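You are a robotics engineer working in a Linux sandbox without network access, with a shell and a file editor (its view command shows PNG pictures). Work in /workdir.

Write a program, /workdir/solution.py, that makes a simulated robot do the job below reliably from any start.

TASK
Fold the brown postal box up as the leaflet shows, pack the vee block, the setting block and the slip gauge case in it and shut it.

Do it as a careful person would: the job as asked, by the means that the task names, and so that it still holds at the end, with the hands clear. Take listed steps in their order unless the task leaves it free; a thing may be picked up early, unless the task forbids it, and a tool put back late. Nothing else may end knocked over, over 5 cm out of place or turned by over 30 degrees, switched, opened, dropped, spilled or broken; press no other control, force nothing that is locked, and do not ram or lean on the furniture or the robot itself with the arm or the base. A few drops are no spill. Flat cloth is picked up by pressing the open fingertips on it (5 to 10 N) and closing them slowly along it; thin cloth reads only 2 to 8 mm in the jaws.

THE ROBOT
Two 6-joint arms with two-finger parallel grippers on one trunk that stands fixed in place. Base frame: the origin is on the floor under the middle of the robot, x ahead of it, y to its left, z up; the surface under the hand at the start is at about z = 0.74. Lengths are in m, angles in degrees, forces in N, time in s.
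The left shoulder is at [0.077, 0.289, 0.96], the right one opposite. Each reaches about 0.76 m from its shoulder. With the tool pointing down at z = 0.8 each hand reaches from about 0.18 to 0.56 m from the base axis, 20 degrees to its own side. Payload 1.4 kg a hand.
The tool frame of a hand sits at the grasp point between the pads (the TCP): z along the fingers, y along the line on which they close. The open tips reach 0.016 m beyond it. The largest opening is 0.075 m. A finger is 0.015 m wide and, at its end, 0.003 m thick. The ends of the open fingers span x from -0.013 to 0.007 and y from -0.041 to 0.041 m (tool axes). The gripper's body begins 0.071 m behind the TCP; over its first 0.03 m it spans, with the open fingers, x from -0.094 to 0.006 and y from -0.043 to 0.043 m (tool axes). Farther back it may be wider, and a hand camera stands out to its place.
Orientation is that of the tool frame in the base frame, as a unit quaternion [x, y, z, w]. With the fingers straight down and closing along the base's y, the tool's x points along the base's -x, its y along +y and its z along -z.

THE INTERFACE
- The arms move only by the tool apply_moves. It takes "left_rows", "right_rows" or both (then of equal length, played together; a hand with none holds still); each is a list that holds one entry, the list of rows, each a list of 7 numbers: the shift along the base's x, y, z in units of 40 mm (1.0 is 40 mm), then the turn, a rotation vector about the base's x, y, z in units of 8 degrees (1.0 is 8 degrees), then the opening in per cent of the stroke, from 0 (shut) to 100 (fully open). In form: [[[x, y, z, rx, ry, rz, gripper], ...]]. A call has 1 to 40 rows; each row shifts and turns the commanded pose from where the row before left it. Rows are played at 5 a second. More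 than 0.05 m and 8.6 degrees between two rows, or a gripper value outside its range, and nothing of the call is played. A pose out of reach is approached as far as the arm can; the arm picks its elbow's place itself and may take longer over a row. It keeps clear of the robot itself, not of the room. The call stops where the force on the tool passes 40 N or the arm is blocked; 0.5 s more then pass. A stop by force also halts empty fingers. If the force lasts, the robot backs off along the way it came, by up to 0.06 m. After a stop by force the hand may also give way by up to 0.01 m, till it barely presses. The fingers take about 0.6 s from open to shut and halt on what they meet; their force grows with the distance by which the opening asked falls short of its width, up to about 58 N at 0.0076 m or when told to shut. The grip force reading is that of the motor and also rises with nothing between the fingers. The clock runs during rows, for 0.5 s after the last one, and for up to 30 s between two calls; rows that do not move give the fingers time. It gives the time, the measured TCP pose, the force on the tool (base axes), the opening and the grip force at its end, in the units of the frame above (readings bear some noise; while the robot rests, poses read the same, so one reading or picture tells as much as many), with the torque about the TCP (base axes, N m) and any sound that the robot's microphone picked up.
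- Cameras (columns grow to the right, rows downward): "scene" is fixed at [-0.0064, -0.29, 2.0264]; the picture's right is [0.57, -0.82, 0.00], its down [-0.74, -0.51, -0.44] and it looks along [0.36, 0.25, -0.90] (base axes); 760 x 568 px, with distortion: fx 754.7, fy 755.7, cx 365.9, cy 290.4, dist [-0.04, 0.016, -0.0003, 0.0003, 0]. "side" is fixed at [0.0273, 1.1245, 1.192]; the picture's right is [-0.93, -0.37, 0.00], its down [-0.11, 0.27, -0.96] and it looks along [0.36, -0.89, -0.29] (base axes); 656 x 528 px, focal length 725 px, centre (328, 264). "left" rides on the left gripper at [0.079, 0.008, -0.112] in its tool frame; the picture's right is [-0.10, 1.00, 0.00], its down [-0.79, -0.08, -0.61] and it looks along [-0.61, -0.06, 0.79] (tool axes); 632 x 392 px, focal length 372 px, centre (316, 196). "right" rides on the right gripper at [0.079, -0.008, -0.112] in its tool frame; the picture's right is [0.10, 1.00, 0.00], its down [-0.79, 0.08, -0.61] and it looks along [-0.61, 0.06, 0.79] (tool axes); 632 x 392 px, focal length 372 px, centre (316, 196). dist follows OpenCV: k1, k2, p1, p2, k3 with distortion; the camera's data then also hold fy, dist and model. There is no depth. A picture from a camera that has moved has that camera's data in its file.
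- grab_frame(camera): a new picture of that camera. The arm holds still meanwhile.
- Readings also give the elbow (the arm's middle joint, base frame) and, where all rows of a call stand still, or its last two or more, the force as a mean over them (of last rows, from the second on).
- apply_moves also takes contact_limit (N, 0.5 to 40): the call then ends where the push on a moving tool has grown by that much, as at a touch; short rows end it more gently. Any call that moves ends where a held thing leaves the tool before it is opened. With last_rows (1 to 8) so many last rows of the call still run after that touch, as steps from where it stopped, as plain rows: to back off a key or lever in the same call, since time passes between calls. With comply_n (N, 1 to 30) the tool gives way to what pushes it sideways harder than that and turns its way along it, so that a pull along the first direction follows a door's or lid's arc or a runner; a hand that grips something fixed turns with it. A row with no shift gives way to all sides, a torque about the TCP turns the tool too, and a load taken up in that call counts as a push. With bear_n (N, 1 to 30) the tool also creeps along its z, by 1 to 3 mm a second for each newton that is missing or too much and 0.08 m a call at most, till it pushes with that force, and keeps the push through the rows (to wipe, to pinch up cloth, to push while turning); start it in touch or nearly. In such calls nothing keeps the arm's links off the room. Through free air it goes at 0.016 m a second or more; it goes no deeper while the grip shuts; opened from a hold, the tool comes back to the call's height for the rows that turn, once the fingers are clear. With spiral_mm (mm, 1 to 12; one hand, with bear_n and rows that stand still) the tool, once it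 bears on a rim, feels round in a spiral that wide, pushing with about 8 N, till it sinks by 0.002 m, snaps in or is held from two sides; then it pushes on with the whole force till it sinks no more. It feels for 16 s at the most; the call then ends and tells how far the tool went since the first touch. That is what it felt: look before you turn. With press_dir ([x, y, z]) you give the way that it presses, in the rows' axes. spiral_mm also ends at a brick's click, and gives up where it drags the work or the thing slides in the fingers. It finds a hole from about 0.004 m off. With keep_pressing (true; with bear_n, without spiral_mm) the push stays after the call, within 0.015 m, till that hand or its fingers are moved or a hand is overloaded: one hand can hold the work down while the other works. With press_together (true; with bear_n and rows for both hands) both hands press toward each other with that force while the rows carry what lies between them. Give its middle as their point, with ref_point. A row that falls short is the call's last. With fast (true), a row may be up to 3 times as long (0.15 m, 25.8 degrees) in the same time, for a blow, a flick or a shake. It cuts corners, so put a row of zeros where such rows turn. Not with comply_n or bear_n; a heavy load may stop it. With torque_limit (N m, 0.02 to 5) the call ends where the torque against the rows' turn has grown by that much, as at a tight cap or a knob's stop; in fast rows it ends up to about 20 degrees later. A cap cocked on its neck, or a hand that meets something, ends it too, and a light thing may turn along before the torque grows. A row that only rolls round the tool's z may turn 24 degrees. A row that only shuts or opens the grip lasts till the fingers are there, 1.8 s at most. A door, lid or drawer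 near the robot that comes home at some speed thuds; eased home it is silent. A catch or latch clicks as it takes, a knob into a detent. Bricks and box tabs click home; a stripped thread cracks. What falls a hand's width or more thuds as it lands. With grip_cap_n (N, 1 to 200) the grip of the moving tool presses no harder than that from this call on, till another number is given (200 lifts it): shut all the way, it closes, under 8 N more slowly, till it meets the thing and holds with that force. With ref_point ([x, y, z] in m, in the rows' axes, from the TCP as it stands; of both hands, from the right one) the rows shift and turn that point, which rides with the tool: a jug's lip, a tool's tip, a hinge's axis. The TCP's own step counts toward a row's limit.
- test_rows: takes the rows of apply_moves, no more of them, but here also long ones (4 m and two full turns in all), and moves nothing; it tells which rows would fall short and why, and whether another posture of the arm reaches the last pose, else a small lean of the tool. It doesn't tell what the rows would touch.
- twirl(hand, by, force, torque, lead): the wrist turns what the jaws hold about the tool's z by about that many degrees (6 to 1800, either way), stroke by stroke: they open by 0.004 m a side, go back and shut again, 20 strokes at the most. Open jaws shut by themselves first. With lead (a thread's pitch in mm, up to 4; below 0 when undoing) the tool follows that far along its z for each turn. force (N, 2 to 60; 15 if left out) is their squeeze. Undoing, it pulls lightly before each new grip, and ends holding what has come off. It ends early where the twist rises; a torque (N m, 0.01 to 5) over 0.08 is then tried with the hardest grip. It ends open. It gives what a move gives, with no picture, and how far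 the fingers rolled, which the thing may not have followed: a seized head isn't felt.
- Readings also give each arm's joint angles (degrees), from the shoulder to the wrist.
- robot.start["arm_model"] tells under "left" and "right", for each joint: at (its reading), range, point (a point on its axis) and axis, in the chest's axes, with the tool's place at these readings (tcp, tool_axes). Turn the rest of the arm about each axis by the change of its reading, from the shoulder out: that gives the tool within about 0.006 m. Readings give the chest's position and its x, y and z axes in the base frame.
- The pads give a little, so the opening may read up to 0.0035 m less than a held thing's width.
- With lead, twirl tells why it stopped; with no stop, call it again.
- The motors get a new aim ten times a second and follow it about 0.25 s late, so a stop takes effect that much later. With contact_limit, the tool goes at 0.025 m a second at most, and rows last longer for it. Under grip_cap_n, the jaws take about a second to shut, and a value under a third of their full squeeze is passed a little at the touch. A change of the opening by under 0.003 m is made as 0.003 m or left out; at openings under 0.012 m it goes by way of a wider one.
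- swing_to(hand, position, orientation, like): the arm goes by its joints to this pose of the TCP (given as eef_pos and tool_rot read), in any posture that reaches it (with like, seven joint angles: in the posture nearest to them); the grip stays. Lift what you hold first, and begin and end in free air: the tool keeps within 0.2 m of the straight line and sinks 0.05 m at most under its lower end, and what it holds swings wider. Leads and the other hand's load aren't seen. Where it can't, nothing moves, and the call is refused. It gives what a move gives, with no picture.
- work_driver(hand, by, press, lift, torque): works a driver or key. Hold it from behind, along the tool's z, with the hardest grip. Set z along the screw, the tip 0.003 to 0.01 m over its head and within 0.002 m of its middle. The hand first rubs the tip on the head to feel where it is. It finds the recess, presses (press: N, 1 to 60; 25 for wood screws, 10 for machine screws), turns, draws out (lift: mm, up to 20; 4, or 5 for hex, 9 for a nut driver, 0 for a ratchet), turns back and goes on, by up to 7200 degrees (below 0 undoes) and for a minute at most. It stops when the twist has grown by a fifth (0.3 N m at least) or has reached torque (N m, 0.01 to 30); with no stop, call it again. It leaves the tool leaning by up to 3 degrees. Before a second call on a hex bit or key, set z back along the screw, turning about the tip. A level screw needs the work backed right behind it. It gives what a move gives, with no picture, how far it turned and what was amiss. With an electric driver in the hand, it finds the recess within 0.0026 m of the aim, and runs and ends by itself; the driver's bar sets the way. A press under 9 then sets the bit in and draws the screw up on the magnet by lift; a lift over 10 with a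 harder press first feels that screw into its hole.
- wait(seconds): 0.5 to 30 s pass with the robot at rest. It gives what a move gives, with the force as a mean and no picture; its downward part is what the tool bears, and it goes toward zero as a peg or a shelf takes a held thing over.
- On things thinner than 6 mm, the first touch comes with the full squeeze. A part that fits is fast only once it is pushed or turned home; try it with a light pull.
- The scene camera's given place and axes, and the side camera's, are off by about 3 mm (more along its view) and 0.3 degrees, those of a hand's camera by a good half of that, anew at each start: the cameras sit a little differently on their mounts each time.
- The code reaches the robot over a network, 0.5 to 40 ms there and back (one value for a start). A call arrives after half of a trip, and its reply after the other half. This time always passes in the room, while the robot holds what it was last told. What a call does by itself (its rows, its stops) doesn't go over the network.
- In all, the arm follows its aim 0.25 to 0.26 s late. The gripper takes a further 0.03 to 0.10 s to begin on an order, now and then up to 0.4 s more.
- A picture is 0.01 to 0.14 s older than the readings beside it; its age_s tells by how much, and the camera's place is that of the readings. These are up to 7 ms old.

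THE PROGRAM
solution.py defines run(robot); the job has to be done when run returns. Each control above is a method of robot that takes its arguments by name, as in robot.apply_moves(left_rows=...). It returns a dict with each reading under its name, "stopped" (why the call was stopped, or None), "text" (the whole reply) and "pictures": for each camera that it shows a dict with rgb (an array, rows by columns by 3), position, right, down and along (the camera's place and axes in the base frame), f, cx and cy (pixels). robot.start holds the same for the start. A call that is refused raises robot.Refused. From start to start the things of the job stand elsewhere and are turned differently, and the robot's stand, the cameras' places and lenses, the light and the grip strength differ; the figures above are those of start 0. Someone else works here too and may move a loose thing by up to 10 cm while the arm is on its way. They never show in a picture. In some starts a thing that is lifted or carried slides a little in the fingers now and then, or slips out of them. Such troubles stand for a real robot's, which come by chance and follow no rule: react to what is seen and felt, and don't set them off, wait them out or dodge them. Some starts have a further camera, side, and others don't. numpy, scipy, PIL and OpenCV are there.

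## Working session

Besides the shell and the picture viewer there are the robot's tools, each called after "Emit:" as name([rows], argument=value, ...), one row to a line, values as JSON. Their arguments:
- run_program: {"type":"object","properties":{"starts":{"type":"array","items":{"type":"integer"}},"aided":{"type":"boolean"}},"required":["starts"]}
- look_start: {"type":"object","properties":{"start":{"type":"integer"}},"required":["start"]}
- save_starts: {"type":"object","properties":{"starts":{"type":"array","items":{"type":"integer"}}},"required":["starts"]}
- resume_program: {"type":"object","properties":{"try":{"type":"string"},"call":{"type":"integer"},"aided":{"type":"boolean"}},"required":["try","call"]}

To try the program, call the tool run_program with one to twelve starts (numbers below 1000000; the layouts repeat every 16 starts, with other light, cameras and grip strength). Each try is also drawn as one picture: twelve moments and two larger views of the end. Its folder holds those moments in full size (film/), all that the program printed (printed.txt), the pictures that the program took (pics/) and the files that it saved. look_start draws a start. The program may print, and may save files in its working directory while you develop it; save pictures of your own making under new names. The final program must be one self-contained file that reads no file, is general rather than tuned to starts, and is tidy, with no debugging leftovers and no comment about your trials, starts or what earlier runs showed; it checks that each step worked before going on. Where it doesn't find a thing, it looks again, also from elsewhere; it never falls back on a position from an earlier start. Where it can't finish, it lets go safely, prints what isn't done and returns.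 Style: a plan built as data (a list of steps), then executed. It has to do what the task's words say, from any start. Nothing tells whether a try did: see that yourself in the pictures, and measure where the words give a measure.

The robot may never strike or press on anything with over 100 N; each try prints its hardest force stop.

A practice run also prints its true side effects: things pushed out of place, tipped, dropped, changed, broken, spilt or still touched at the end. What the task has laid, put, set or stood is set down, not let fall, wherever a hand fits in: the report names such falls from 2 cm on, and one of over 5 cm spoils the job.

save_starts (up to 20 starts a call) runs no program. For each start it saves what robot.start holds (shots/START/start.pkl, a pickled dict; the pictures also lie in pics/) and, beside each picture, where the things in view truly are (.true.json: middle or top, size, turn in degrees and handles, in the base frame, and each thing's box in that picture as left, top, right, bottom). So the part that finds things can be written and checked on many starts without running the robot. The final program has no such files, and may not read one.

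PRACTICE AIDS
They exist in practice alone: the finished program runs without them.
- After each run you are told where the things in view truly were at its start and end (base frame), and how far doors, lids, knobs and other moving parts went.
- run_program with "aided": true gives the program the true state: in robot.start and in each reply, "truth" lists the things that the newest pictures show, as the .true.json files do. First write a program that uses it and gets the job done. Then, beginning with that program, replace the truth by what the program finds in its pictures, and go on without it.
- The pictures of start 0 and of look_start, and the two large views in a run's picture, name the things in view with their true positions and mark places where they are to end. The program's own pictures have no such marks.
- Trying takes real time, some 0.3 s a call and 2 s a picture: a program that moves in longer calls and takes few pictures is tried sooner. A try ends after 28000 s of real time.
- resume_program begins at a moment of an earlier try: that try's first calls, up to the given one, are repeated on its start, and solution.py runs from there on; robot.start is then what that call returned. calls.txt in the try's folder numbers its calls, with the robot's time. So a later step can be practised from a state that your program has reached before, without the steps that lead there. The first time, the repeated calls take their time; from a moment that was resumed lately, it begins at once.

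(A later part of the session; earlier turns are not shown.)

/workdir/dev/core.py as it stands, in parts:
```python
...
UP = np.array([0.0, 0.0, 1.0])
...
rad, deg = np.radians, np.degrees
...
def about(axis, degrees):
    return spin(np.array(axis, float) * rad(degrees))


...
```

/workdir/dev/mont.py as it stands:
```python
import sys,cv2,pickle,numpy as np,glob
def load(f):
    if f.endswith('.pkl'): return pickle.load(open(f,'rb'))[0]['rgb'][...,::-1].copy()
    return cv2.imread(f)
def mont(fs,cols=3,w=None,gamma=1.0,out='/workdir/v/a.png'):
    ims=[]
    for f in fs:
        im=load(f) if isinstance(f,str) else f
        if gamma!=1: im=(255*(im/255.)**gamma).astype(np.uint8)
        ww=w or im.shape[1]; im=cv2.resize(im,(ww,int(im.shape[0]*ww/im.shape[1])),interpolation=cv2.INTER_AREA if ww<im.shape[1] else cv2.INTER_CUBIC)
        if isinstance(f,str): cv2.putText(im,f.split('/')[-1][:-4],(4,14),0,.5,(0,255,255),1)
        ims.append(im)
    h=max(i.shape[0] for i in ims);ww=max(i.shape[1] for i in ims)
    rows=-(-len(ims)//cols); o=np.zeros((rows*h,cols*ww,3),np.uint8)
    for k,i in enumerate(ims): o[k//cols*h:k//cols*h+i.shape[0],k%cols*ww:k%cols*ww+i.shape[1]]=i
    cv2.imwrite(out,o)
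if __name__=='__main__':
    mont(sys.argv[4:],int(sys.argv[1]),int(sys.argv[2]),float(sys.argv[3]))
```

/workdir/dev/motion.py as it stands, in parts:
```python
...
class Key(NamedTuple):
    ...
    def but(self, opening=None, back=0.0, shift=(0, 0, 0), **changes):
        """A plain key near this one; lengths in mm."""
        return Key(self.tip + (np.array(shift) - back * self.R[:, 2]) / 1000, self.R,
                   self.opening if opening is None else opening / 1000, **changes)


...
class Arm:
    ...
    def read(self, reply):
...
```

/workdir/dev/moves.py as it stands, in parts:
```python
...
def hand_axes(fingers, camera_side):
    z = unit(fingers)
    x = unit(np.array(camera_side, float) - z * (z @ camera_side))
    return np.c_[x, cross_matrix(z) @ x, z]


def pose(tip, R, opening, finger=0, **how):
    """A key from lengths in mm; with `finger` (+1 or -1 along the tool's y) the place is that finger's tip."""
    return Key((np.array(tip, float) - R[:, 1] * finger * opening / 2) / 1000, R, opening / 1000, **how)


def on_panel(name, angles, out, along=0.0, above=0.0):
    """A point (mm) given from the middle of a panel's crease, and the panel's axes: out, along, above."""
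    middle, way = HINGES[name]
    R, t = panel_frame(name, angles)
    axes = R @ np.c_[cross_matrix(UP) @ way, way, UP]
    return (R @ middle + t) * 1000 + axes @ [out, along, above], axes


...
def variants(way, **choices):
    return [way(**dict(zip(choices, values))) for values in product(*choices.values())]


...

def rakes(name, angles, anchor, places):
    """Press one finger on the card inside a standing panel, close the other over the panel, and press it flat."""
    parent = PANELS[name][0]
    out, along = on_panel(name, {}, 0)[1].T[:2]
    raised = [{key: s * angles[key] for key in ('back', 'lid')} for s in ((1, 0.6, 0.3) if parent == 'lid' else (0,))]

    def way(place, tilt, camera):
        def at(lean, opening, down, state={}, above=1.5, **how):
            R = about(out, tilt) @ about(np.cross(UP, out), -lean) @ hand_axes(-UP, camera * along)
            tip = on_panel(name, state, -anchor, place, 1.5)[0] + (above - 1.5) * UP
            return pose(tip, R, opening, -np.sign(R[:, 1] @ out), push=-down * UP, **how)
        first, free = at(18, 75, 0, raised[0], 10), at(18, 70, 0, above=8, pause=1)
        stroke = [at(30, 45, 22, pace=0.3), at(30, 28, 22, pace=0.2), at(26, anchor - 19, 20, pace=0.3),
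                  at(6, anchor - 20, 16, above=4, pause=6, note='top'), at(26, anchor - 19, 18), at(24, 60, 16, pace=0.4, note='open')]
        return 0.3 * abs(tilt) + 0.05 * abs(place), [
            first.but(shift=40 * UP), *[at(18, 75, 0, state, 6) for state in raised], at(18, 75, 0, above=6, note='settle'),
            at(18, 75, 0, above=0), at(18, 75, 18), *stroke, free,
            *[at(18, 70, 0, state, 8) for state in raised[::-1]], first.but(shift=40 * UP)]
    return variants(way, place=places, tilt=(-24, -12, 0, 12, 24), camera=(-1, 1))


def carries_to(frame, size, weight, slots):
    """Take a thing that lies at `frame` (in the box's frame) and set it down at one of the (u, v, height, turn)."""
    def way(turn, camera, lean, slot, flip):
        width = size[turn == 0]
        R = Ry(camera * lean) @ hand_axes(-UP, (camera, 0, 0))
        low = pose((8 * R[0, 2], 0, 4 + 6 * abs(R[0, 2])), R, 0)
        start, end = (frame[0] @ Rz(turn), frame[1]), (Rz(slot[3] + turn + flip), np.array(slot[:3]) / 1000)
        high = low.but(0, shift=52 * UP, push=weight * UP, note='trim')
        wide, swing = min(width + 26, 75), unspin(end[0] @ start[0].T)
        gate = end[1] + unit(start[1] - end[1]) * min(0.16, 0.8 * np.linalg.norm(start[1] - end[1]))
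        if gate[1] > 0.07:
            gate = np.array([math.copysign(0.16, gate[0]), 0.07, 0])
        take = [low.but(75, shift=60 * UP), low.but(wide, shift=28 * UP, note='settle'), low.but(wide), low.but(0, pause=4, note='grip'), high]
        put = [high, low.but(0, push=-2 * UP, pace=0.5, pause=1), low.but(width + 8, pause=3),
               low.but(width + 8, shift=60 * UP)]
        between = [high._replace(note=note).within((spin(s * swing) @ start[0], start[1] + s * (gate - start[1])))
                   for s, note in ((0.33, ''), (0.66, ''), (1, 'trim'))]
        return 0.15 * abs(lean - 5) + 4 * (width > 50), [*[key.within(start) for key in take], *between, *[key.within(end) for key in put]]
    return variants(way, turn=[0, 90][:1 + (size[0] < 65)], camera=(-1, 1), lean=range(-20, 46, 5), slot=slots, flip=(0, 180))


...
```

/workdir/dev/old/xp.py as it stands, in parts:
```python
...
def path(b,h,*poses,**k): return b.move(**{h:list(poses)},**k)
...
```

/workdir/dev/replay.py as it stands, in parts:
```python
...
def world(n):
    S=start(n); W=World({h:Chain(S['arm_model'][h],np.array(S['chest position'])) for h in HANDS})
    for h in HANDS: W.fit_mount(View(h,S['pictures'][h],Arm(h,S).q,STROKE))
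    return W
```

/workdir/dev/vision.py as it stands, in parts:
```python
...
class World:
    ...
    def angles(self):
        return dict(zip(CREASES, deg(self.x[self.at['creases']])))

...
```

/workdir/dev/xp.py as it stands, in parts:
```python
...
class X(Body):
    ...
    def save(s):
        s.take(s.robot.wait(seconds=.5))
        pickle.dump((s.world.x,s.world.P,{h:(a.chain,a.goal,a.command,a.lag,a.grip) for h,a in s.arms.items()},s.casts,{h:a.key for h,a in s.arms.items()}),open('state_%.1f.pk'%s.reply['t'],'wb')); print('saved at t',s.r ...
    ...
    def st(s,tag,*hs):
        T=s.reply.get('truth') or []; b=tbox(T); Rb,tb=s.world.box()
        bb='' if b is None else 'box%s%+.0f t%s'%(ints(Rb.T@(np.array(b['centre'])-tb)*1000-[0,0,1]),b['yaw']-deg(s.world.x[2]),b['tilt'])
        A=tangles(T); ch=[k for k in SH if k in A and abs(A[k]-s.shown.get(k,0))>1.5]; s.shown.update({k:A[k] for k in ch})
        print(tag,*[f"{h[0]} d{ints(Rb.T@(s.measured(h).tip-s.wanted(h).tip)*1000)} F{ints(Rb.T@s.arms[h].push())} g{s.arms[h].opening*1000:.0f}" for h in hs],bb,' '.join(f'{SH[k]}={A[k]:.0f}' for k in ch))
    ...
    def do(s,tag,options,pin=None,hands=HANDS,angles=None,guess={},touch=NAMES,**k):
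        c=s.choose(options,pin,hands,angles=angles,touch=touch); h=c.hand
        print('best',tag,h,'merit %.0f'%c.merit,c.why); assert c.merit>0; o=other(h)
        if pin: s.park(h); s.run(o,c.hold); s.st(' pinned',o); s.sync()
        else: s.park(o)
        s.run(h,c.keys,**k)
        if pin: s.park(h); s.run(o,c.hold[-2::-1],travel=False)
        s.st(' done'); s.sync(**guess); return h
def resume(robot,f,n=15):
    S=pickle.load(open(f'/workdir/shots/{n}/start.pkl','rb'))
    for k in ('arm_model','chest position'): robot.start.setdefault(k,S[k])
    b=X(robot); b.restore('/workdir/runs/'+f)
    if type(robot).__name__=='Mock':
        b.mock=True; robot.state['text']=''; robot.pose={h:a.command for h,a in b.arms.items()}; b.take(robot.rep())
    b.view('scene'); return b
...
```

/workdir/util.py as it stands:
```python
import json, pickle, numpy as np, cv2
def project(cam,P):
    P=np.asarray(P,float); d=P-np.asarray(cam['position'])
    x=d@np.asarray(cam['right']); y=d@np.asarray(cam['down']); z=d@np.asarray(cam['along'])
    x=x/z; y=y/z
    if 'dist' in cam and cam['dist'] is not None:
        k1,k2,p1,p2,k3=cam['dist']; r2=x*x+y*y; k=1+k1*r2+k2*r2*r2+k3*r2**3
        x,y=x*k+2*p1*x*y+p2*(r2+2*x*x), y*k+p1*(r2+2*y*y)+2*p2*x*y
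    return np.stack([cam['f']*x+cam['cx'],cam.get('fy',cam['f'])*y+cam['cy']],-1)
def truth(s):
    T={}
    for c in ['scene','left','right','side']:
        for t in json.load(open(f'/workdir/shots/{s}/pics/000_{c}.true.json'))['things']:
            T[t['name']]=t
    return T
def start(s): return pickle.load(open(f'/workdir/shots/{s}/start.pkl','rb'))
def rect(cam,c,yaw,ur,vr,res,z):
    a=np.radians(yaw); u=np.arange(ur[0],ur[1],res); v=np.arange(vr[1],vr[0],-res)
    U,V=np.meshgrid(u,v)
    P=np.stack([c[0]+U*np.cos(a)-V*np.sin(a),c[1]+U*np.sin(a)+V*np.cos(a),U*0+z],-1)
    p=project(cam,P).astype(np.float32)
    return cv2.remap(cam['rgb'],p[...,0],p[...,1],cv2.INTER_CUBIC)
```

View /workdir/v/a.png

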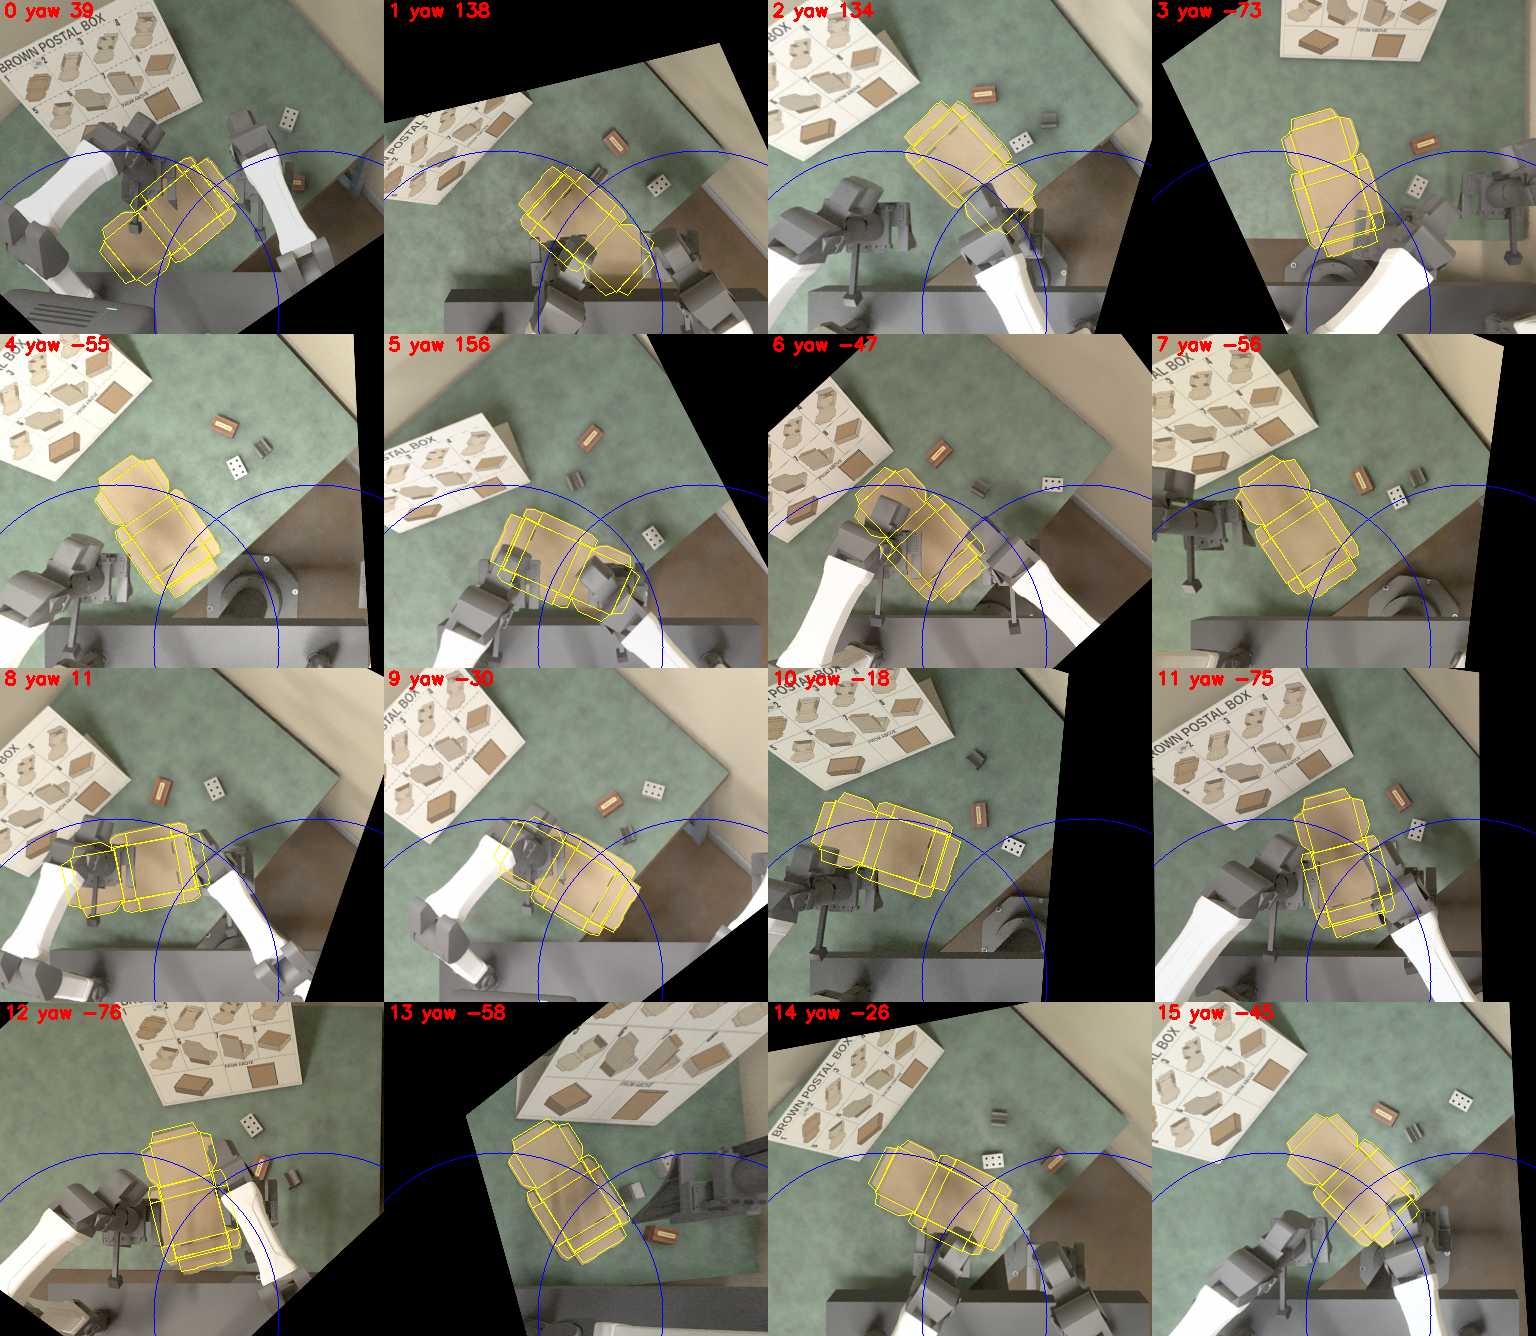

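View /workdir/runs/064_start15/film.png

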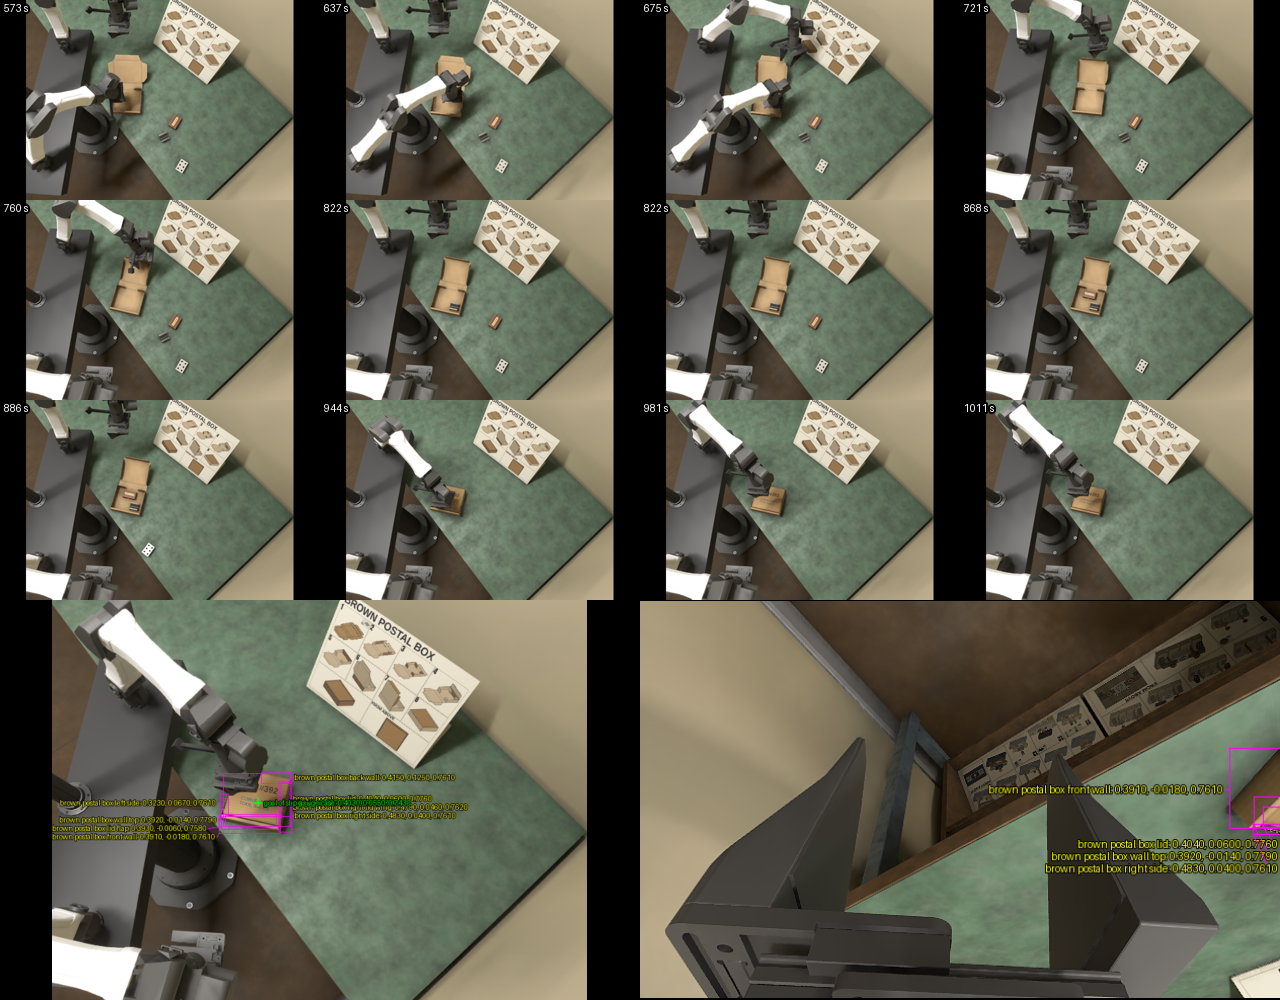

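```bash
cd /workdir; cat runs/045_start15/solution.py; cat runs/045_start15/printed.txt | cut -c1-150; ls runs/045_start15/*.pk | grep state; cat > solution.py <<'E'
import sys; sys.path[:0]=['/workdir/dev','/workdir']
from xp import *
def run(robot):
    b=resume(robot,'045_start15/state_195.7.pk'); A=b.world.angles; b.st('start')
    for n in ('side-',):
        b.do('rake',rakes(n,A(),35,(0,)),guess={n:90},looks=('top',))
    b.save()
E
python3 dev/mock.py 15
```

```text
import sys; sys.path.insert(0,'/workdir/dev')
from xp import *
def run(robot):
    b=resume(robot,'044_start15/state_128.3.pk'); A=b.world.angles; b.st('start')
    slide(b,.39,.055,-50,walls=('side+',))
    for n in ('back ear-',):
        su,sv=np.sign(HINGES[n][0][:2])
        b.do(n,lifts(n),pins(list(product(su*np.array((30,60,100)),-sv*np.array((20,55,95)))),(su*97,-sv*50),force=20,lean=20),guess={n:60})
        b.do('haul',hauls(n,A()),pins(list(product(-su*np.array((0,40)),sv*np.array((-50,0,50)))),(-su*40,sv*60),force=22,lean=24),guess={n:0,PANELS[n][0]:55}); b.save()
    for n,s in (('side-',-1),): b.do('wipe',wipes(n,A(),30),pins([(-s*u,0) for u in (10,25,40,55)],best=(-s*40,0)),guess={n:90,'front ear-':-35,'back ear-':-35})
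    b.save()
    slide(b,.40,.07,-8)
    for n in ('front ear-','front ear+','back ear-','back ear+'): b.do('twist',twists(n,A(),135,88),guess={n:70})
    b.save()
start box(0,0,1)+0 t0 s+=89 fe+=-30 be+=-38
best slide left merit 114 joints
  fit left 99 177   corr (-1,1,-1)
 grip l d(1,-0,-4) F(-0,0,1) g2 box(1,-0,1)+0 t0 s+=103
 done box(-32,-24,1)+2 t0 s+=89
box at [386.  59.] -50
best back ear- left merit 100 joints 37 pin 15
  fit right 69 155   corr (0,1,0)
 pinned r d(-2,-9,-3) F(0,-0,-19) g0 box(0,0,1)+0 t0 
  fit left 123 311   corr (0,0,-0)
 feel l d(-2,-5,0) F(0,-5,-4) g60 box(-0,1,1)-0 t0 
 top l d(-4,-4,-1) F(0,-1,0) g60 box(-0,1,1)-0 t0 be-=130
 done box(-0,1,1)-0 t0 be-=66
best haul left merit 109 joints 16 pin 19
  fit right 124 178   corr (0,-1,-1)
 pinned r d(0,-14,-9) F(-1,-0,-21) g0 box(0,0,0)+0 t0 
  fit left 117 321   corr (-1,1,0)
 grip l d(-2,-1,-1) F(-0,0,1) g2 box(-1,0,0)+0 t0 be-=60
 60 l d(-0,-0,-3) F(5,1,1) g2 box(-1,0,0)+0 t0 s-=55 be-=42
 swung l d(-3,1,-6) F(4,-0,4) g2 box(-1,0,0)+0 t0 s-=103 be-=-49
 done box(-1,0,1)+0 t0 s-=53 be-=-7
saved at t 195.7
best wipe left merit 111 joints 16 pin 21
  fit right 105 201   corr (0,-1,-1)
 pinned r d(1,-9,-4) F(-1,0,-16) g0 box(-0,-0,0)-0 t0 
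  fit left 93 221   corr (1,0,0)
 top l d(-10,-2,-1) F(2,-1,-24) g0 box(0,0,0)+0 t0 s-=161 fe-=-79 be-=-79
 done box(0,0,1)+0 t0 s-=89 fe-=-40 be-=-19
saved at t 218.6
best slide left merit 116 joints
  fit left 34 132   corr (-1,1,-1)
 grip l d(-2,-3,-4) F(-0,-0,2) g2 box(1,0,1)+0 t0 
 done box(4,21,1)+42 t0 
box at [404.  70.] -8
best twist left merit 114 chest
  fit left 18 60   corr (1,1,0)
 grip l d(-1,1,-2) F(0,-0,1) g2 box(-1,2,1)+0 t1 fe-=-26
 top l d(1,4,-3) F(-0,-0,-3) g2 box(-3,4,1)+2 t0 fe-=133
 done box(-6,3,1)+3 t0 fe-=69
best twist right merit 108 joints
  fit right 99 294   corr (1,-0,1)
 grip r d(-3,0,-3) F(-0,-0,1) g2 box(-2,-1,1)-0 t0 fe+=-15
 top r d(-5,-0,-4) F(0,-0,-3) g2 box(-2,-1,1)-0 t0 fe+=135
 done box(-2,0,1)-0 t0 fe+=70
best twist left merit 113 joints
  fit left 87 141   corr (1,0,0)
 grip l d(0,0,-0) F(0,-0,-0) g2 box(0,-1,1)-1 t0 be-=-4
 top l d(0,0,-0) F(-0,0,-4) g2 box(0,-2,0)-1 t0 be-=134
 done box(-3,-1,1)-2 t0 be-=70
best twist left merit 111 joints
  fit left 98 186   corr (-1,0,0)
 grip l d(0,-1,-1) F(0,0,0) g2 box(6,-7,1)+3 t0 be+=-12
 top l d(1,3,-2) F(-0,-0,-3) g2 box(6,-7,0)+4 t0 be+=131
 done box(2,-8,1)+4 t0 be+=68
saved at t 314.2
runs/045_start15/state_195.7.pk
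runs/045_start15/state_218.6.pk
runs/045_start15/state_314.2.pk
best rake left merit 114 joints
mock ok 20.9 8
```

Emit:
resume_program(try="045_start15", call=106, aided=true)

```text
start 15: the program ran to its end; ended at 220 s after 13 calls; force stops 0; side effects: none; picture: runs/065_start15/film.png
truly, at the start (base frame, m): brown postal box middle [0.428, 0.008, 0.741], turned -45.0 degrees; vee block middle [0.608, -0.138, 0.752], turned -61.0 degrees; brown postal box inside top [0.429, 0.009, 0.743], turned -45.0 degrees; setting block middle [0.703, -0.279, 0.75], turned 60.0 degrees; slip gauge case middle [0.664, -0.053, 0.751], turned 60.0 degrees; brown postal box left side middle [0.357, 0.08, 0.741], turned to 0.0 degrees (shut 90.0, open 0.0); brown postal box left front ear middle [0.292, 0.015, 0.741], turned to 0.0 degrees (shut 90.0, open 0.0); brown postal box inner wall middle [0.332, -0.087, 0.741], turned to -0.0 degrees (shut 90.0, open 0.0); brown postal box right front ear middle [0.434, -0.128, 0.741], turned to 0.0 degrees (shut 90.0, open 0.0); brown postal box left back ear middle [0.422, 0.143, 0.741], turned to 0.0 degrees (shut 90.0, open 0.0); brown postal box wall top middle [0.348, -0.071, 0.741], turned to -0.0 degrees (shut 90.0, open 0.0); brown postal box front wall middle [0.364, -0.056, 0.741], turned to -0.0 degrees (shut 90.0, open 0.0); brown postal box back wall middle [0.493, 0.072, 0.741], turned to -0.0 degrees (shut 90.0, open 0.0); brown postal box right side middle [0.499, -0.063, 0.741], turned to 0.0 degrees (shut 90.0, open 0.0); brown postal box left lid wing middle [0.491, 0.199, 0.741], turned to 0.0 degrees (shut 90.0, open 0.0); brown postal box lid middle [0.554, 0.132, 0.741],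 turned to -0.0 degrees (shut 90.0, open 0.0)
truly, at the end (base frame, m): brown postal box middle [0.392, 0.054, 0.742], turned -49.0 degrees; vee block middle [0.608, -0.138, 0.752], turned -61.0 degrees; brown postal box inside top [0.393, 0.055, 0.743], turned -49.0 degrees; setting block middle [0.703, -0.279, 0.75], turned 60.0 degrees; slip gauge case middle [0.664, -0.053, 0.751], turned 60.0 degrees; brown postal box left side middle [0.333, 0.121, 0.759], turned to 66.6 degrees (shut 90.0, open 0.0); brown postal box left back ear middle [0.399, 0.182, 0.758], turned to -7.1 degrees (shut 90.0, open 0.0); brown postal box left front ear middle [0.264, 0.06, 0.759], turned to -0.1 degrees (shut 90.0, open 0.0); brown postal box back wall middle [0.46, 0.113, 0.742], turned to -0.0 degrees (shut 90.0, open 0.0); brown postal box front wall middle [0.323, -0.006, 0.742], turned to 0.1 degrees (shut 90.0, open 0.0); brown postal box wall top middle [0.307, -0.021, 0.742], turned to 0.4 degrees (shut 90.0, open 0.0); brown postal box right side middle [0.446, -0.008, 0.761], turned to 88.6 degrees (shut 90.0, open 0.0); brown postal box inner wall middle [0.29, -0.035, 0.742], turned to -0.0 degrees (shut 90.0, open 0.0); brown postal box left lid wing middle [0.466, 0.24, 0.742], turned to 0.1 degrees (shut 90.0, open 0.0); brown postal box right back ear middle [0.519, 0.038, 0.76], turned to -37.6 degrees (shut 90.0, open 0.0); brown postal box right front ear middle [0.387, -0.075, 0.76], turned to -30.1 degrees (shut 90.0, open 0.0)
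truly, parts that move: brown postal box left side turns from 90 (shut) to 0 (open) degrees: 0 at the start, 0 to 103 on the way, 66.6 at the end; brown postal box left front ear turns from 90 (shut) to 0 (open) degrees: 0 at the start, -0.1 to 0 on the way, -0.1 at the end; brown postal box inner wall turns from 90 (shut) to 0 (open) degrees: -0 at the start, -0 to -0 on the way, -0 at the end; brown postal box right front ear turns from 90 (shut) to 0 (open) degrees: 0 at the start, -89.4 to 128.4 on the way, -30.1 at the end; brown postal box left back ear turns from 90 (shut) to 0 (open) degrees: 0 at the start, -48.6 to 129.8 on the way, -7.1 at the end; brown postal box wall top turns from 90 (shut) to 0 (open) degrees: -0 at the start, -0 to 0.5 on the way, 0.4 at the end; brown postal box front wall turns from 90 (shut) to 0 (open) degrees: -0 at the start, -0.1 to 0.2 on the way, 0.1 at the end; brown postal box back wall turns from 90 (shut) to 0 (open) degrees: -0 at the start, -0.1 to 0.3 on the way, -0 at the end
start box(0,0,1)+0 t0 s-=53 s+=89 fe+=-30 be-=-7 be+=-38
best rake left merit 114 joints
 top l d(-18,-4,-3) F(-0,0,-15) g15 box(5,-0,0)+1 t0 s-=100
 open l d(-16,-4,0) F(0,0,-15) g59 box(5,-0,0)+1 t0 s-=67
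 done box(8,1,1)+1 t0 
saved at t 220.4
```

```bash
cd /workdir; ls runs/065_start15 runs/065_start15/film; python3 dev/mont.py 2 760 0.7 runs/065_start15/o0*.png
```

```text
runs/065_start15:
calls.txt
film
film.png
o01left.png
o02left.png
o03scene.png
pics
printed.txt
solution.py
state_220.4.pk
v01.pk
v02.pk
v03.pk

runs/065_start15/film:
00_0s.png
01_19s.png
02_33s.png
03_53s.png
04_71s.png
05_90s.png
06_102s.png
07_122s.png
08_148s.png
09_178s.png
10_196s.png
11_220s.png
```

View /workdir/v/a.png

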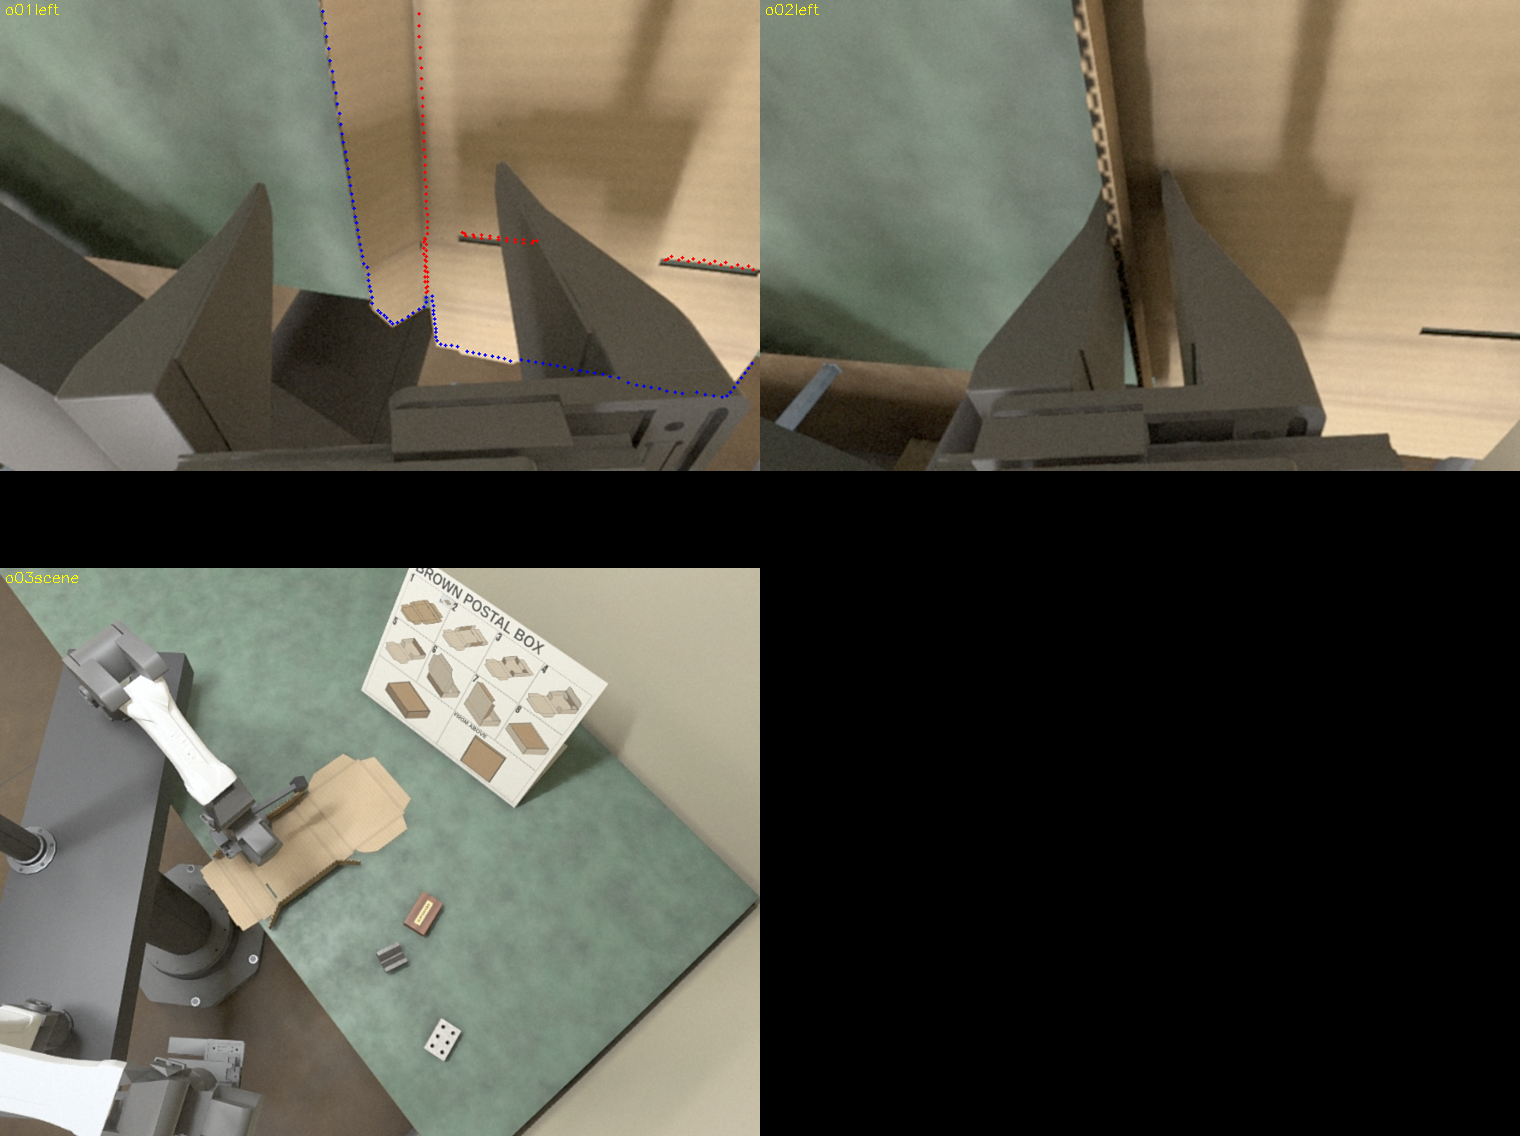

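```bash
cd /workdir; python3 - <<'E'
import re
s=open('dev/moves.py').read()
a=s.index('def rakes('); b=s.index('def carries_to')
s=s[:a]+'''def rakes(name, angles, length):
    """Press one finger on the card inside a standing panel, close the other over the panel, and press it flat."""
    out, along = on_panel(name, {}, 0)[1].T[:2]
    raised = [{key: s * angles[key] for key in ('back', 'lid')} for s in ((1, 0.6, 0.3, 0) if 'wing' in name else (0,))]
    anchor = length + 6

    def way(place, tilt, camera):
        def at(lean, opening, down=0, inward=0, state={}, above=1.5, nearer=0, **how):
            R = about(out, tilt) @ about(np.cross(UP, out), -lean) @ hand_axes(-UP, camera * along)
            tip = on_panel(name, state, nearer - anchor, place, 1.5)[0] + (above - 1.5) * UP
            return pose(tip, R, opening, -np.sign(R[:, 1] @ out), push=-down * UP - inward * out, **how)

        def over(angle, lean, inward, **how):
            return at(lean, anchor * math.cos(rad(lean)) + length * math.cos(rad(angle - lean)), 24, inward, **how)
        spare = (anchor + length * math.cos(rad(angles[name])) - 60).clip(0, 14)
        near = [at(6, 75, state=state, above=7, nearer=spare) for state in raised]
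        return 0.3 * abs(tilt) + 0.05 * abs(place), [
            near[0].but(shift=45 * UP), *near, near[-1].but(note='settle'), at(6, 75, above=6), at(6, 75, above=0), at(6, 75, 18),
            over(75, 18, 1, pace=0.6, note='75'), over(95, 30, 3, pace=0.6, note='95'), over(125, 37, 4, pace=0.3, note='125'), at(35, 22, 24, 3, pace=0.1, note='150'),
            at(8, 17, 22, above=4, pause=6, note='top'), at(26, 19, 18), at(24, 60, 16, pace=0.4, note='open'),
            *[at(18, 70, state=state, above=8) for state in raised[::-1]], at(18, 70, state=raised[0], above=50)]
    return variants(way, place=(-20, 0, 20), tilt=(-24, -12, 0, 12, 24), camera=(-1, 1))


'''+s[b:]
s=s.replace("(anchor + length * math.cos(rad(angles[name])) - 60).clip(0, 14)","np.clip(anchor + length * math.cos(rad(angles[name])) - 60, 0, 14)")
open('dev/moves.py','w').write(s)
E
sed -i "s/rakes(n,A(),35,(0,))/rakes(n,A(),38)/; s/,looks=('top',)//" solution.py; python3 dev/mock.py 15
```

```text
best rake right merit 112 joints
mock ok 18.8 11
```

Emit:
resume_program(try="045_start15", call=106, aided=true)

```text
start 15: the program ran to its end; ended at 218 s after 14 calls; force stops 0; side effects: none; picture: runs/066_start15/film.png
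truly, at the start (base frame, m): brown postal box middle [0.428, 0.008, 0.741], turned -45.0 degrees; vee block middle [0.608, -0.138, 0.752], turned -61.0 degrees; brown postal box inside top [0.429, 0.009, 0.743], turned -45.0 degrees; setting block middle [0.703, -0.279, 0.75], turned 60.0 degrees; slip gauge case middle [0.664, -0.053, 0.751], turned 60.0 degrees; brown postal box left side middle [0.357, 0.08, 0.741], turned to 0.0 degrees (shut 90.0, open 0.0); brown postal box left front ear middle [0.292, 0.015, 0.741], turned to 0.0 degrees (shut 90.0, open 0.0); brown postal box inner wall middle [0.332, -0.087, 0.741], turned to -0.0 degrees (shut 90.0, open 0.0); brown postal box right front ear middle [0.434, -0.128, 0.741], turned to 0.0 degrees (shut 90.0, open 0.0); brown postal box left back ear middle [0.422, 0.143, 0.741], turned to 0.0 degrees (shut 90.0, open 0.0); brown postal box wall top middle [0.348, -0.071, 0.741], turned to -0.0 degrees (shut 90.0, open 0.0); brown postal box front wall middle [0.364, -0.056, 0.741], turned to -0.0 degrees (shut 90.0, open 0.0); brown postal box back wall middle [0.493, 0.072, 0.741], turned to -0.0 degrees (shut 90.0, open 0.0); brown postal box right side middle [0.499, -0.063, 0.741], turned to 0.0 degrees (shut 90.0, open 0.0); brown postal box left lid wing middle [0.491, 0.199, 0.741], turned to 0.0 degrees (shut 90.0, open 0.0); brown postal box lid middle [0.554, 0.132, 0.741], turned to -0.0 degrees (shut 90.0, open 0.0)
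truly, at the end (base frame, m): brown postal box middle [0.393, 0.053, 0.742], turned -48.0 degrees; vee block middle [0.608, -0.138, 0.752], turned -61.0 degrees; brown postal box inside top [0.394, 0.054, 0.743], turned -48.0 degrees; setting block middle [0.703, -0.279, 0.75], turned 60.0 degrees; slip gauge case middle [0.664, -0.053, 0.751], turned 60.0 degrees; brown postal box left side middle [0.337, 0.117, 0.76], turned to 79.8 degrees (shut 90.0, open 0.0); brown postal box left front ear middle [0.266, 0.059, 0.759], turned to -10.0 degrees (shut 90.0, open 0.0); brown postal box left back ear middle [0.402, 0.178, 0.76], turned to -7.5 degrees (shut 90.0, open 0.0); brown postal box front wall middle [0.325, -0.007, 0.742], turned to 0.1 degrees (shut 90.0, open 0.0); brown postal box back wall middle [0.461, 0.113, 0.742], turned to -0.0 degrees (shut 90.0, open 0.0); brown postal box wall top middle [0.308, -0.022, 0.742], turned to 0.4 degrees (shut 90.0, open 0.0); brown postal box inner wall middle [0.292, -0.036, 0.742], turned to -0.0 degrees (shut 90.0, open 0.0); brown postal box right side middle [0.447, -0.008, 0.761], turned to 88.6 degrees (shut 90.0, open 0.0); brown postal box right front ear middle [0.389, -0.076, 0.76], turned to -30.1 degrees (shut 90.0, open 0.0); brown postal box left lid wing middle [0.467, 0.24, 0.742], turned to 0.1 degrees (shut 90.0, open 0.0); brown postal box right back ear middle [0.52, 0.039, 0.76], turned to -37.6 degrees (shut 90.0, open 0.0)
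truly, parts that move: brown postal box left side turns from 90 (shut) to 0 (open) degrees: 0 at the start, 0 to 143.8 on the way, 79.8 at the end; brown postal box left front ear turns from 90 (shut) to 0 (open) degrees: 0 at the start, -20 to 0 on the way, -10 at the end; brown postal box inner wall turns from 90 (shut) to 0 (open) degrees: -0 at the start, -0 to -0 on the way, -0 at the end; brown postal box right front ear turns from 90 (shut) to 0 (open) degrees: 0 at the start, -30.2 to 0 on the way, -30.1 at the end; brown postal box left back ear turns from 90 (shut) to 0 (open) degrees: 0 at the start, -22.5 to 0 on the way, -7.5 at the end; brown postal box wall top turns from 90 (shut) to 0 (open) degrees: -0 at the start, -0 to 0.5 on the way, 0.4 at the end; brown postal box front wall turns from 90 (shut) to 0 (open) degrees: -0 at the start, -0 to 0.1 on the way, 0.1 at the end; brown postal box back wall turns from 90 (shut) to 0 (open) degrees: -0 at the start, -0 to -0 on the way, -0 at the end
start box(0,0,1)+0 t0 s-=53 s+=89 fe+=-30 be-=-7 be+=-38
best rake right merit 112 joints
 75 r d(0,-6,-6) F(-0,-1,-22) g62 box(1,1,0)-0 t0 s-=72
 95 r d(0,-6,-8) F(2,-1,-22) g55 box(1,1,0)-0 t0 s-=89
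 125 r d(1,-3,-5) F(3,-0,-22) g36 box(1,1,0)-0 t0 s-=123
 150 r d(-2,-6,-5) F(3,-1,-23) g23 box(1,1,0)-0 t0 s-=144 fe-=-20 be-=-22
 top r d(-19,-10,-2) F(2,-1,-21) g17 box(1,1,0)-0 t0 s-=142 fe-=-16 be-=-19
 open r d(-11,-7,-1) F(1,-1,-15) g60 box(6,2,0)+1 t0 s-=80 fe-=-10 be-=-8
 done box(10,2,1)+2 t0 
saved at t 217.8
```

```bash
cd /workdir; python3 - <<'E'
s=open('dev/moves.py').read()
a=s.index('def rakes('); b=s.index('def carries_to')
s=s[:a]+'''def rakes(name, angles, length, anchors):
    """Press one finger on the card inside a standing panel, close the other over the panel, and press it flat."""
    out, along = on_panel(name, {}, 0)[1].T[:2]
    raised = [{key: s * angles[key] for key in ('back', 'lid')} for s in ((1, 0.6, 0.3, 0) if 'wing' in name else (0,))]

    def way(place, tilt, camera):
        def at(anchor, lean, opening, down=0, inward=0, state={}, above=1.5, **how):
            R = about(out, tilt) @ about(np.cross(UP, out), -lean) @ hand_axes(-UP, camera * along)
            tip = on_panel(name, state, -anchor, place, 1.5)[0] + (above - 1.5) * UP
            return pose(tip, R, opening, -np.sign(R[:, 1] @ out), push=-down * UP - inward * out, **how)

        def stroke(anchor):
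            hold = min(length - 6, 0.6 * anchor)

            def over(angle, inward, **how):
                span = anchor + hold * np.exp(1j * rad(angle))
                return at(anchor, deg(np.angle(span)), abs(span), 24, inward, **how)
            return [at(anchor, 6, 75, above=6), at(anchor, 6, 75, above=0), at(anchor, 6, 75, 18),
                    at(anchor, 18, 0.95 * anchor + 0.5 * length, 24, 1, pace=0.6), over(95, 3, pace=0.5), over(125, 4, pace=0.2),
                    over(145, 6, pace=0.3, note='145'), over(160, 6, pace=0.5, note='160'), at(anchor, 6, anchor - hold + 1, 27, 5, above=4, pause=4, note='top'),
                    over(150, 4), at(anchor, 24, 70, 16, pace=0.4), at(anchor, 18, 75, above=6, note='open')]
        first = min(anchors[0], 60 - length * math.cos(rad(angles[name])))
        near = [at(first, 6, 75, state=state, above=7) for state in raised]
        clear = [at(anchors[-1], 18, 75, state=state, above=8) for state in raised[::-1]]
        return 0.3 * abs(tilt) + 0.05 * abs(place), [
            near[0].but(shift=45 * UP), *near, near[-1].but(note='settle'),
            *[key for anchor in anchors for key in stroke(anchor)], *clear, clear[-1].but(shift=45 * UP)]
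    return variants(way, place=(-20, 0, 20), tilt=(-24, -12, 0, 12, 24), camera=(-1, 1))


'''+s[b:]
open('dev/moves.py','w').write(s)
E
sed -i "s/rakes(n,A(),38)/rakes(n,A(),38,(44,58))/" solution.py; python3 dev/mock.py 15
```

```text
best rake right merit 112 box
mock ok 31.6 13
```

Emit:
resume_program(try="045_start15", call=106, aided=true)

```text
start 15: the program ran to its end; ended at 231 s after 15 calls; force stops 0; side effects: none; picture: runs/067_start15/film.png
truly, at the start (base frame, m): brown postal box middle [0.428, 0.008, 0.741], turned -45.0 degrees; vee block middle [0.608, -0.138, 0.752], turned -61.0 degrees; brown postal box inside top [0.429, 0.009, 0.743], turned -45.0 degrees; setting block middle [0.703, -0.279, 0.75], turned 60.0 degrees; slip gauge case middle [0.664, -0.053, 0.751], turned 60.0 degrees; brown postal box left side middle [0.357, 0.08, 0.741], turned to 0.0 degrees (shut 90.0, open 0.0); brown postal box left front ear middle [0.292, 0.015, 0.741], turned to 0.0 degrees (shut 90.0, open 0.0); brown postal box inner wall middle [0.332, -0.087, 0.741], turned to -0.0 degrees (shut 90.0, open 0.0); brown postal box right front ear middle [0.434, -0.128, 0.741], turned to 0.0 degrees (shut 90.0, open 0.0); brown postal box left back ear middle [0.422, 0.143, 0.741], turned to 0.0 degrees (shut 90.0, open 0.0); brown postal box wall top middle [0.348, -0.071, 0.741], turned to -0.0 degrees (shut 90.0, open 0.0); brown postal box front wall middle [0.364, -0.056, 0.741], turned to -0.0 degrees (shut 90.0, open 0.0); brown postal box back wall middle [0.493, 0.072, 0.741], turned to -0.0 degrees (shut 90.0, open 0.0); brown postal box right side middle [0.499, -0.063, 0.741], turned to 0.0 degrees (shut 90.0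, open 0.0); brown postal box left lid wing middle [0.491, 0.199, 0.741], turned to 0.0 degrees (shut 90.0, open 0.0); brown postal box lid middle [0.554, 0.132, 0.741], turned to -0.0 degrees (shut 90.0, open 0.0)
truly, at the end (base frame, m): brown postal box middle [0.399, 0.044, 0.742], turned -48.0 degrees; vee block middle [0.608, -0.138, 0.752], turned -61.0 degrees; brown postal box inside top [0.401, 0.045, 0.743], turned -48.0 degrees; setting block middle [0.703, -0.279, 0.75], turned 60.0 degrees; slip gauge case middle [0.664, -0.053, 0.751], turned 60.0 degrees; brown postal box left side middle [0.343, 0.108, 0.76], turned to 80.3 degrees (shut 90.0, open 0.0); brown postal box left front ear middle [0.273, 0.049, 0.76], turned to -6.9 degrees (shut 90.0, open 0.0); brown postal box left back ear middle [0.408, 0.169, 0.76], turned to -7.3 degrees (shut 90.0, open 0.0); brown postal box front wall middle [0.332, -0.016, 0.742], turned to 0.5 degrees (shut 90.0, open 0.0); brown postal box back wall middle [0.467, 0.105, 0.742], turned to 0.0 degrees (shut 90.0, open 0.0); brown postal box wall top middle [0.315, -0.031, 0.742], turned to 0.4 degrees (shut 90.0, open 0.0); brown postal box right side middle [0.454, -0.017, 0.761], turned to 88.4 degrees (shut 90.0, open 0.0); brown postal box inner wall middle [0.299, -0.046, 0.742], turned to -0.0 degrees (shut 90.0, open 0.0); brown postal box right front ear middle [0.396, -0.085, 0.76], turned to -30.0 degrees (shut 90.0, open 0.0); brown postal box right back ear middle [0.527, 0.03, 0.76], turned to -37.6 degrees (shut 90.0, open 0.0); brown postal box left lid wing middle [0.472, 0.231, 0.742], turned to 0.1 degrees (shut 90.0, open 0.0)
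truly, parts that move: brown postal box left side turns from 90 (shut) to 0 (open) degrees: 0 at the start, 0 to 146.4 on the way, 80.3 at the end; brown postal box left front ear turns from 90 (shut) to 0 (open) degrees: 0 at the start, -20.3 to 0 on the way, -6.9 at the end; brown postal box inner wall turns from 90 (shut) to 0 (open) degrees: -0 at the start, -0 to -0 on the way, -0 at the end; brown postal box right front ear turns from 90 (shut) to 0 (open) degrees: 0 at the start, -30.2 to 0 on the way, -30 at the end; brown postal box left back ear turns from 90 (shut) to 0 (open) degrees: 0 at the start, -22.9 to 0 on the way, -7.3 at the end; brown postal box wall top turns from 90 (shut) to 0 (open) degrees: -0 at the start, -0 to 0.5 on the way, 0.4 at the end; brown postal box front wall turns from 90 (shut) to 0 (open) degrees: -0 at the start, -0 to 0.5 on the way, 0.5 at the end; brown postal box back wall turns from 90 (shut) to 0 (open) degrees: -0 at the start, -0 to 0.4 on the way, 0 at the end
start box(0,0,1)+0 t0 s-=53 s+=89 fe+=-30 be-=-7 be+=-38
best rake right merit 112 box
 145 r d(1,-4,-5) F(6,-1,-23) g27 box(1,1,0)-0 t0 s-=138 fe-=-7 be-=-9
 160 r d(1,-5,-2) F(6,-1,-24) g22 box(4,0,0)-0 t0 s-=146 fe-=-20 be-=-23
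 top r d(-7,-10,-9) F(6,-1,-25) g20 box(11,0,0)+1 t0 s-=137 fe-=-9 be-=-10
 open r d(-2,-3,-0) F(0,-0,0) g75 box(16,1,0)+1 t0 s-=79 be-=-7
 145 r d(2,-5,-6) F(6,-1,-22) g35 box(16,1,0)+1 t0 s-=119
 160 r d(-0,-6,-4) F(6,-1,-23) g31 box(16,1,0)+1 t0 s-=129
 top r d(-6,-8,-8) F(6,-1,-25) g27 box(16,1,0)+1 t0 s-=142 fe-=-18 be-=-20
 open r d(-2,3,1) F(0,-1,0) g75 box(21,1,1)+2 t0 s-=80 fe-=-7 be-=-7
 done box(21,1,1)+2 t0 
saved at t 230.9
```

```bash
cd /workdir; python3 - <<'E'
s=open('dev/moves.py').read()
a=s.index('        def stroke(anchor):'); b=s.index('def carries_to')
s=s[:a]+'''        def stroke(anchor, top):
            hold = min(length - 6, 0.6 * anchor)

            def over(angle, **how):
                span = anchor + hold * np.exp(1j * rad(angle))
                return at(anchor, deg(np.angle(span)), abs(span), 12 + angle / 11, 2.5, **how)
            return [at(anchor, 6, 75, above=6), at(anchor, 6, 75, above=0), at(anchor, 6, 75, 18),
                    at(anchor, 18, 0.95 * anchor + 0.5 * length, 20, 1, pace=0.6), over(95, pace=0.5), over(120, pace=0.2),
                    *[over(angle, pace=0.4, note=str(angle)) for angle in range(135, top, 15)], over(top, pause=3, note='top'), over(top - 20),
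                    at(anchor, 26, 70, 16, pace=0.3), at(anchor, 18, 75, above=6, note='open')]
        first, last = min(strokes[0][0], 60 - length * math.cos(rad(angles[name]))), strokes[-1][0]
        near = [at(first, 6, 75, state=state, above=7) for state in raised]
        clear = [at(last, 18, 75, state=state, above=8) for state in raised[::-1]]
        return 0.3 * abs(tilt) + 0.05 * abs(place), [
            near[0].but(shift=45 * UP), *near, near[-1].but(note='settle'),
            *[key for both in strokes for key in stroke(*both)], *clear, clear[-1].but(shift=45 * UP)]
    return variants(way, place=(-20, 0, 20), tilt=(-24, -12, 0, 12, 24), camera=(-1, 1))


'''+s[b:]
s=s.replace("def rakes(name, angles, length, anchors):","def rakes(name, angles, length, strokes):")
open('dev/moves.py','w').write(s)
E
sed -i "s/(44,58)/((44,130),(58,175))/" solution.py; python3 dev/mock.py 15
```

```text
best rake right merit 112 box
mock ok 28.9 12
```

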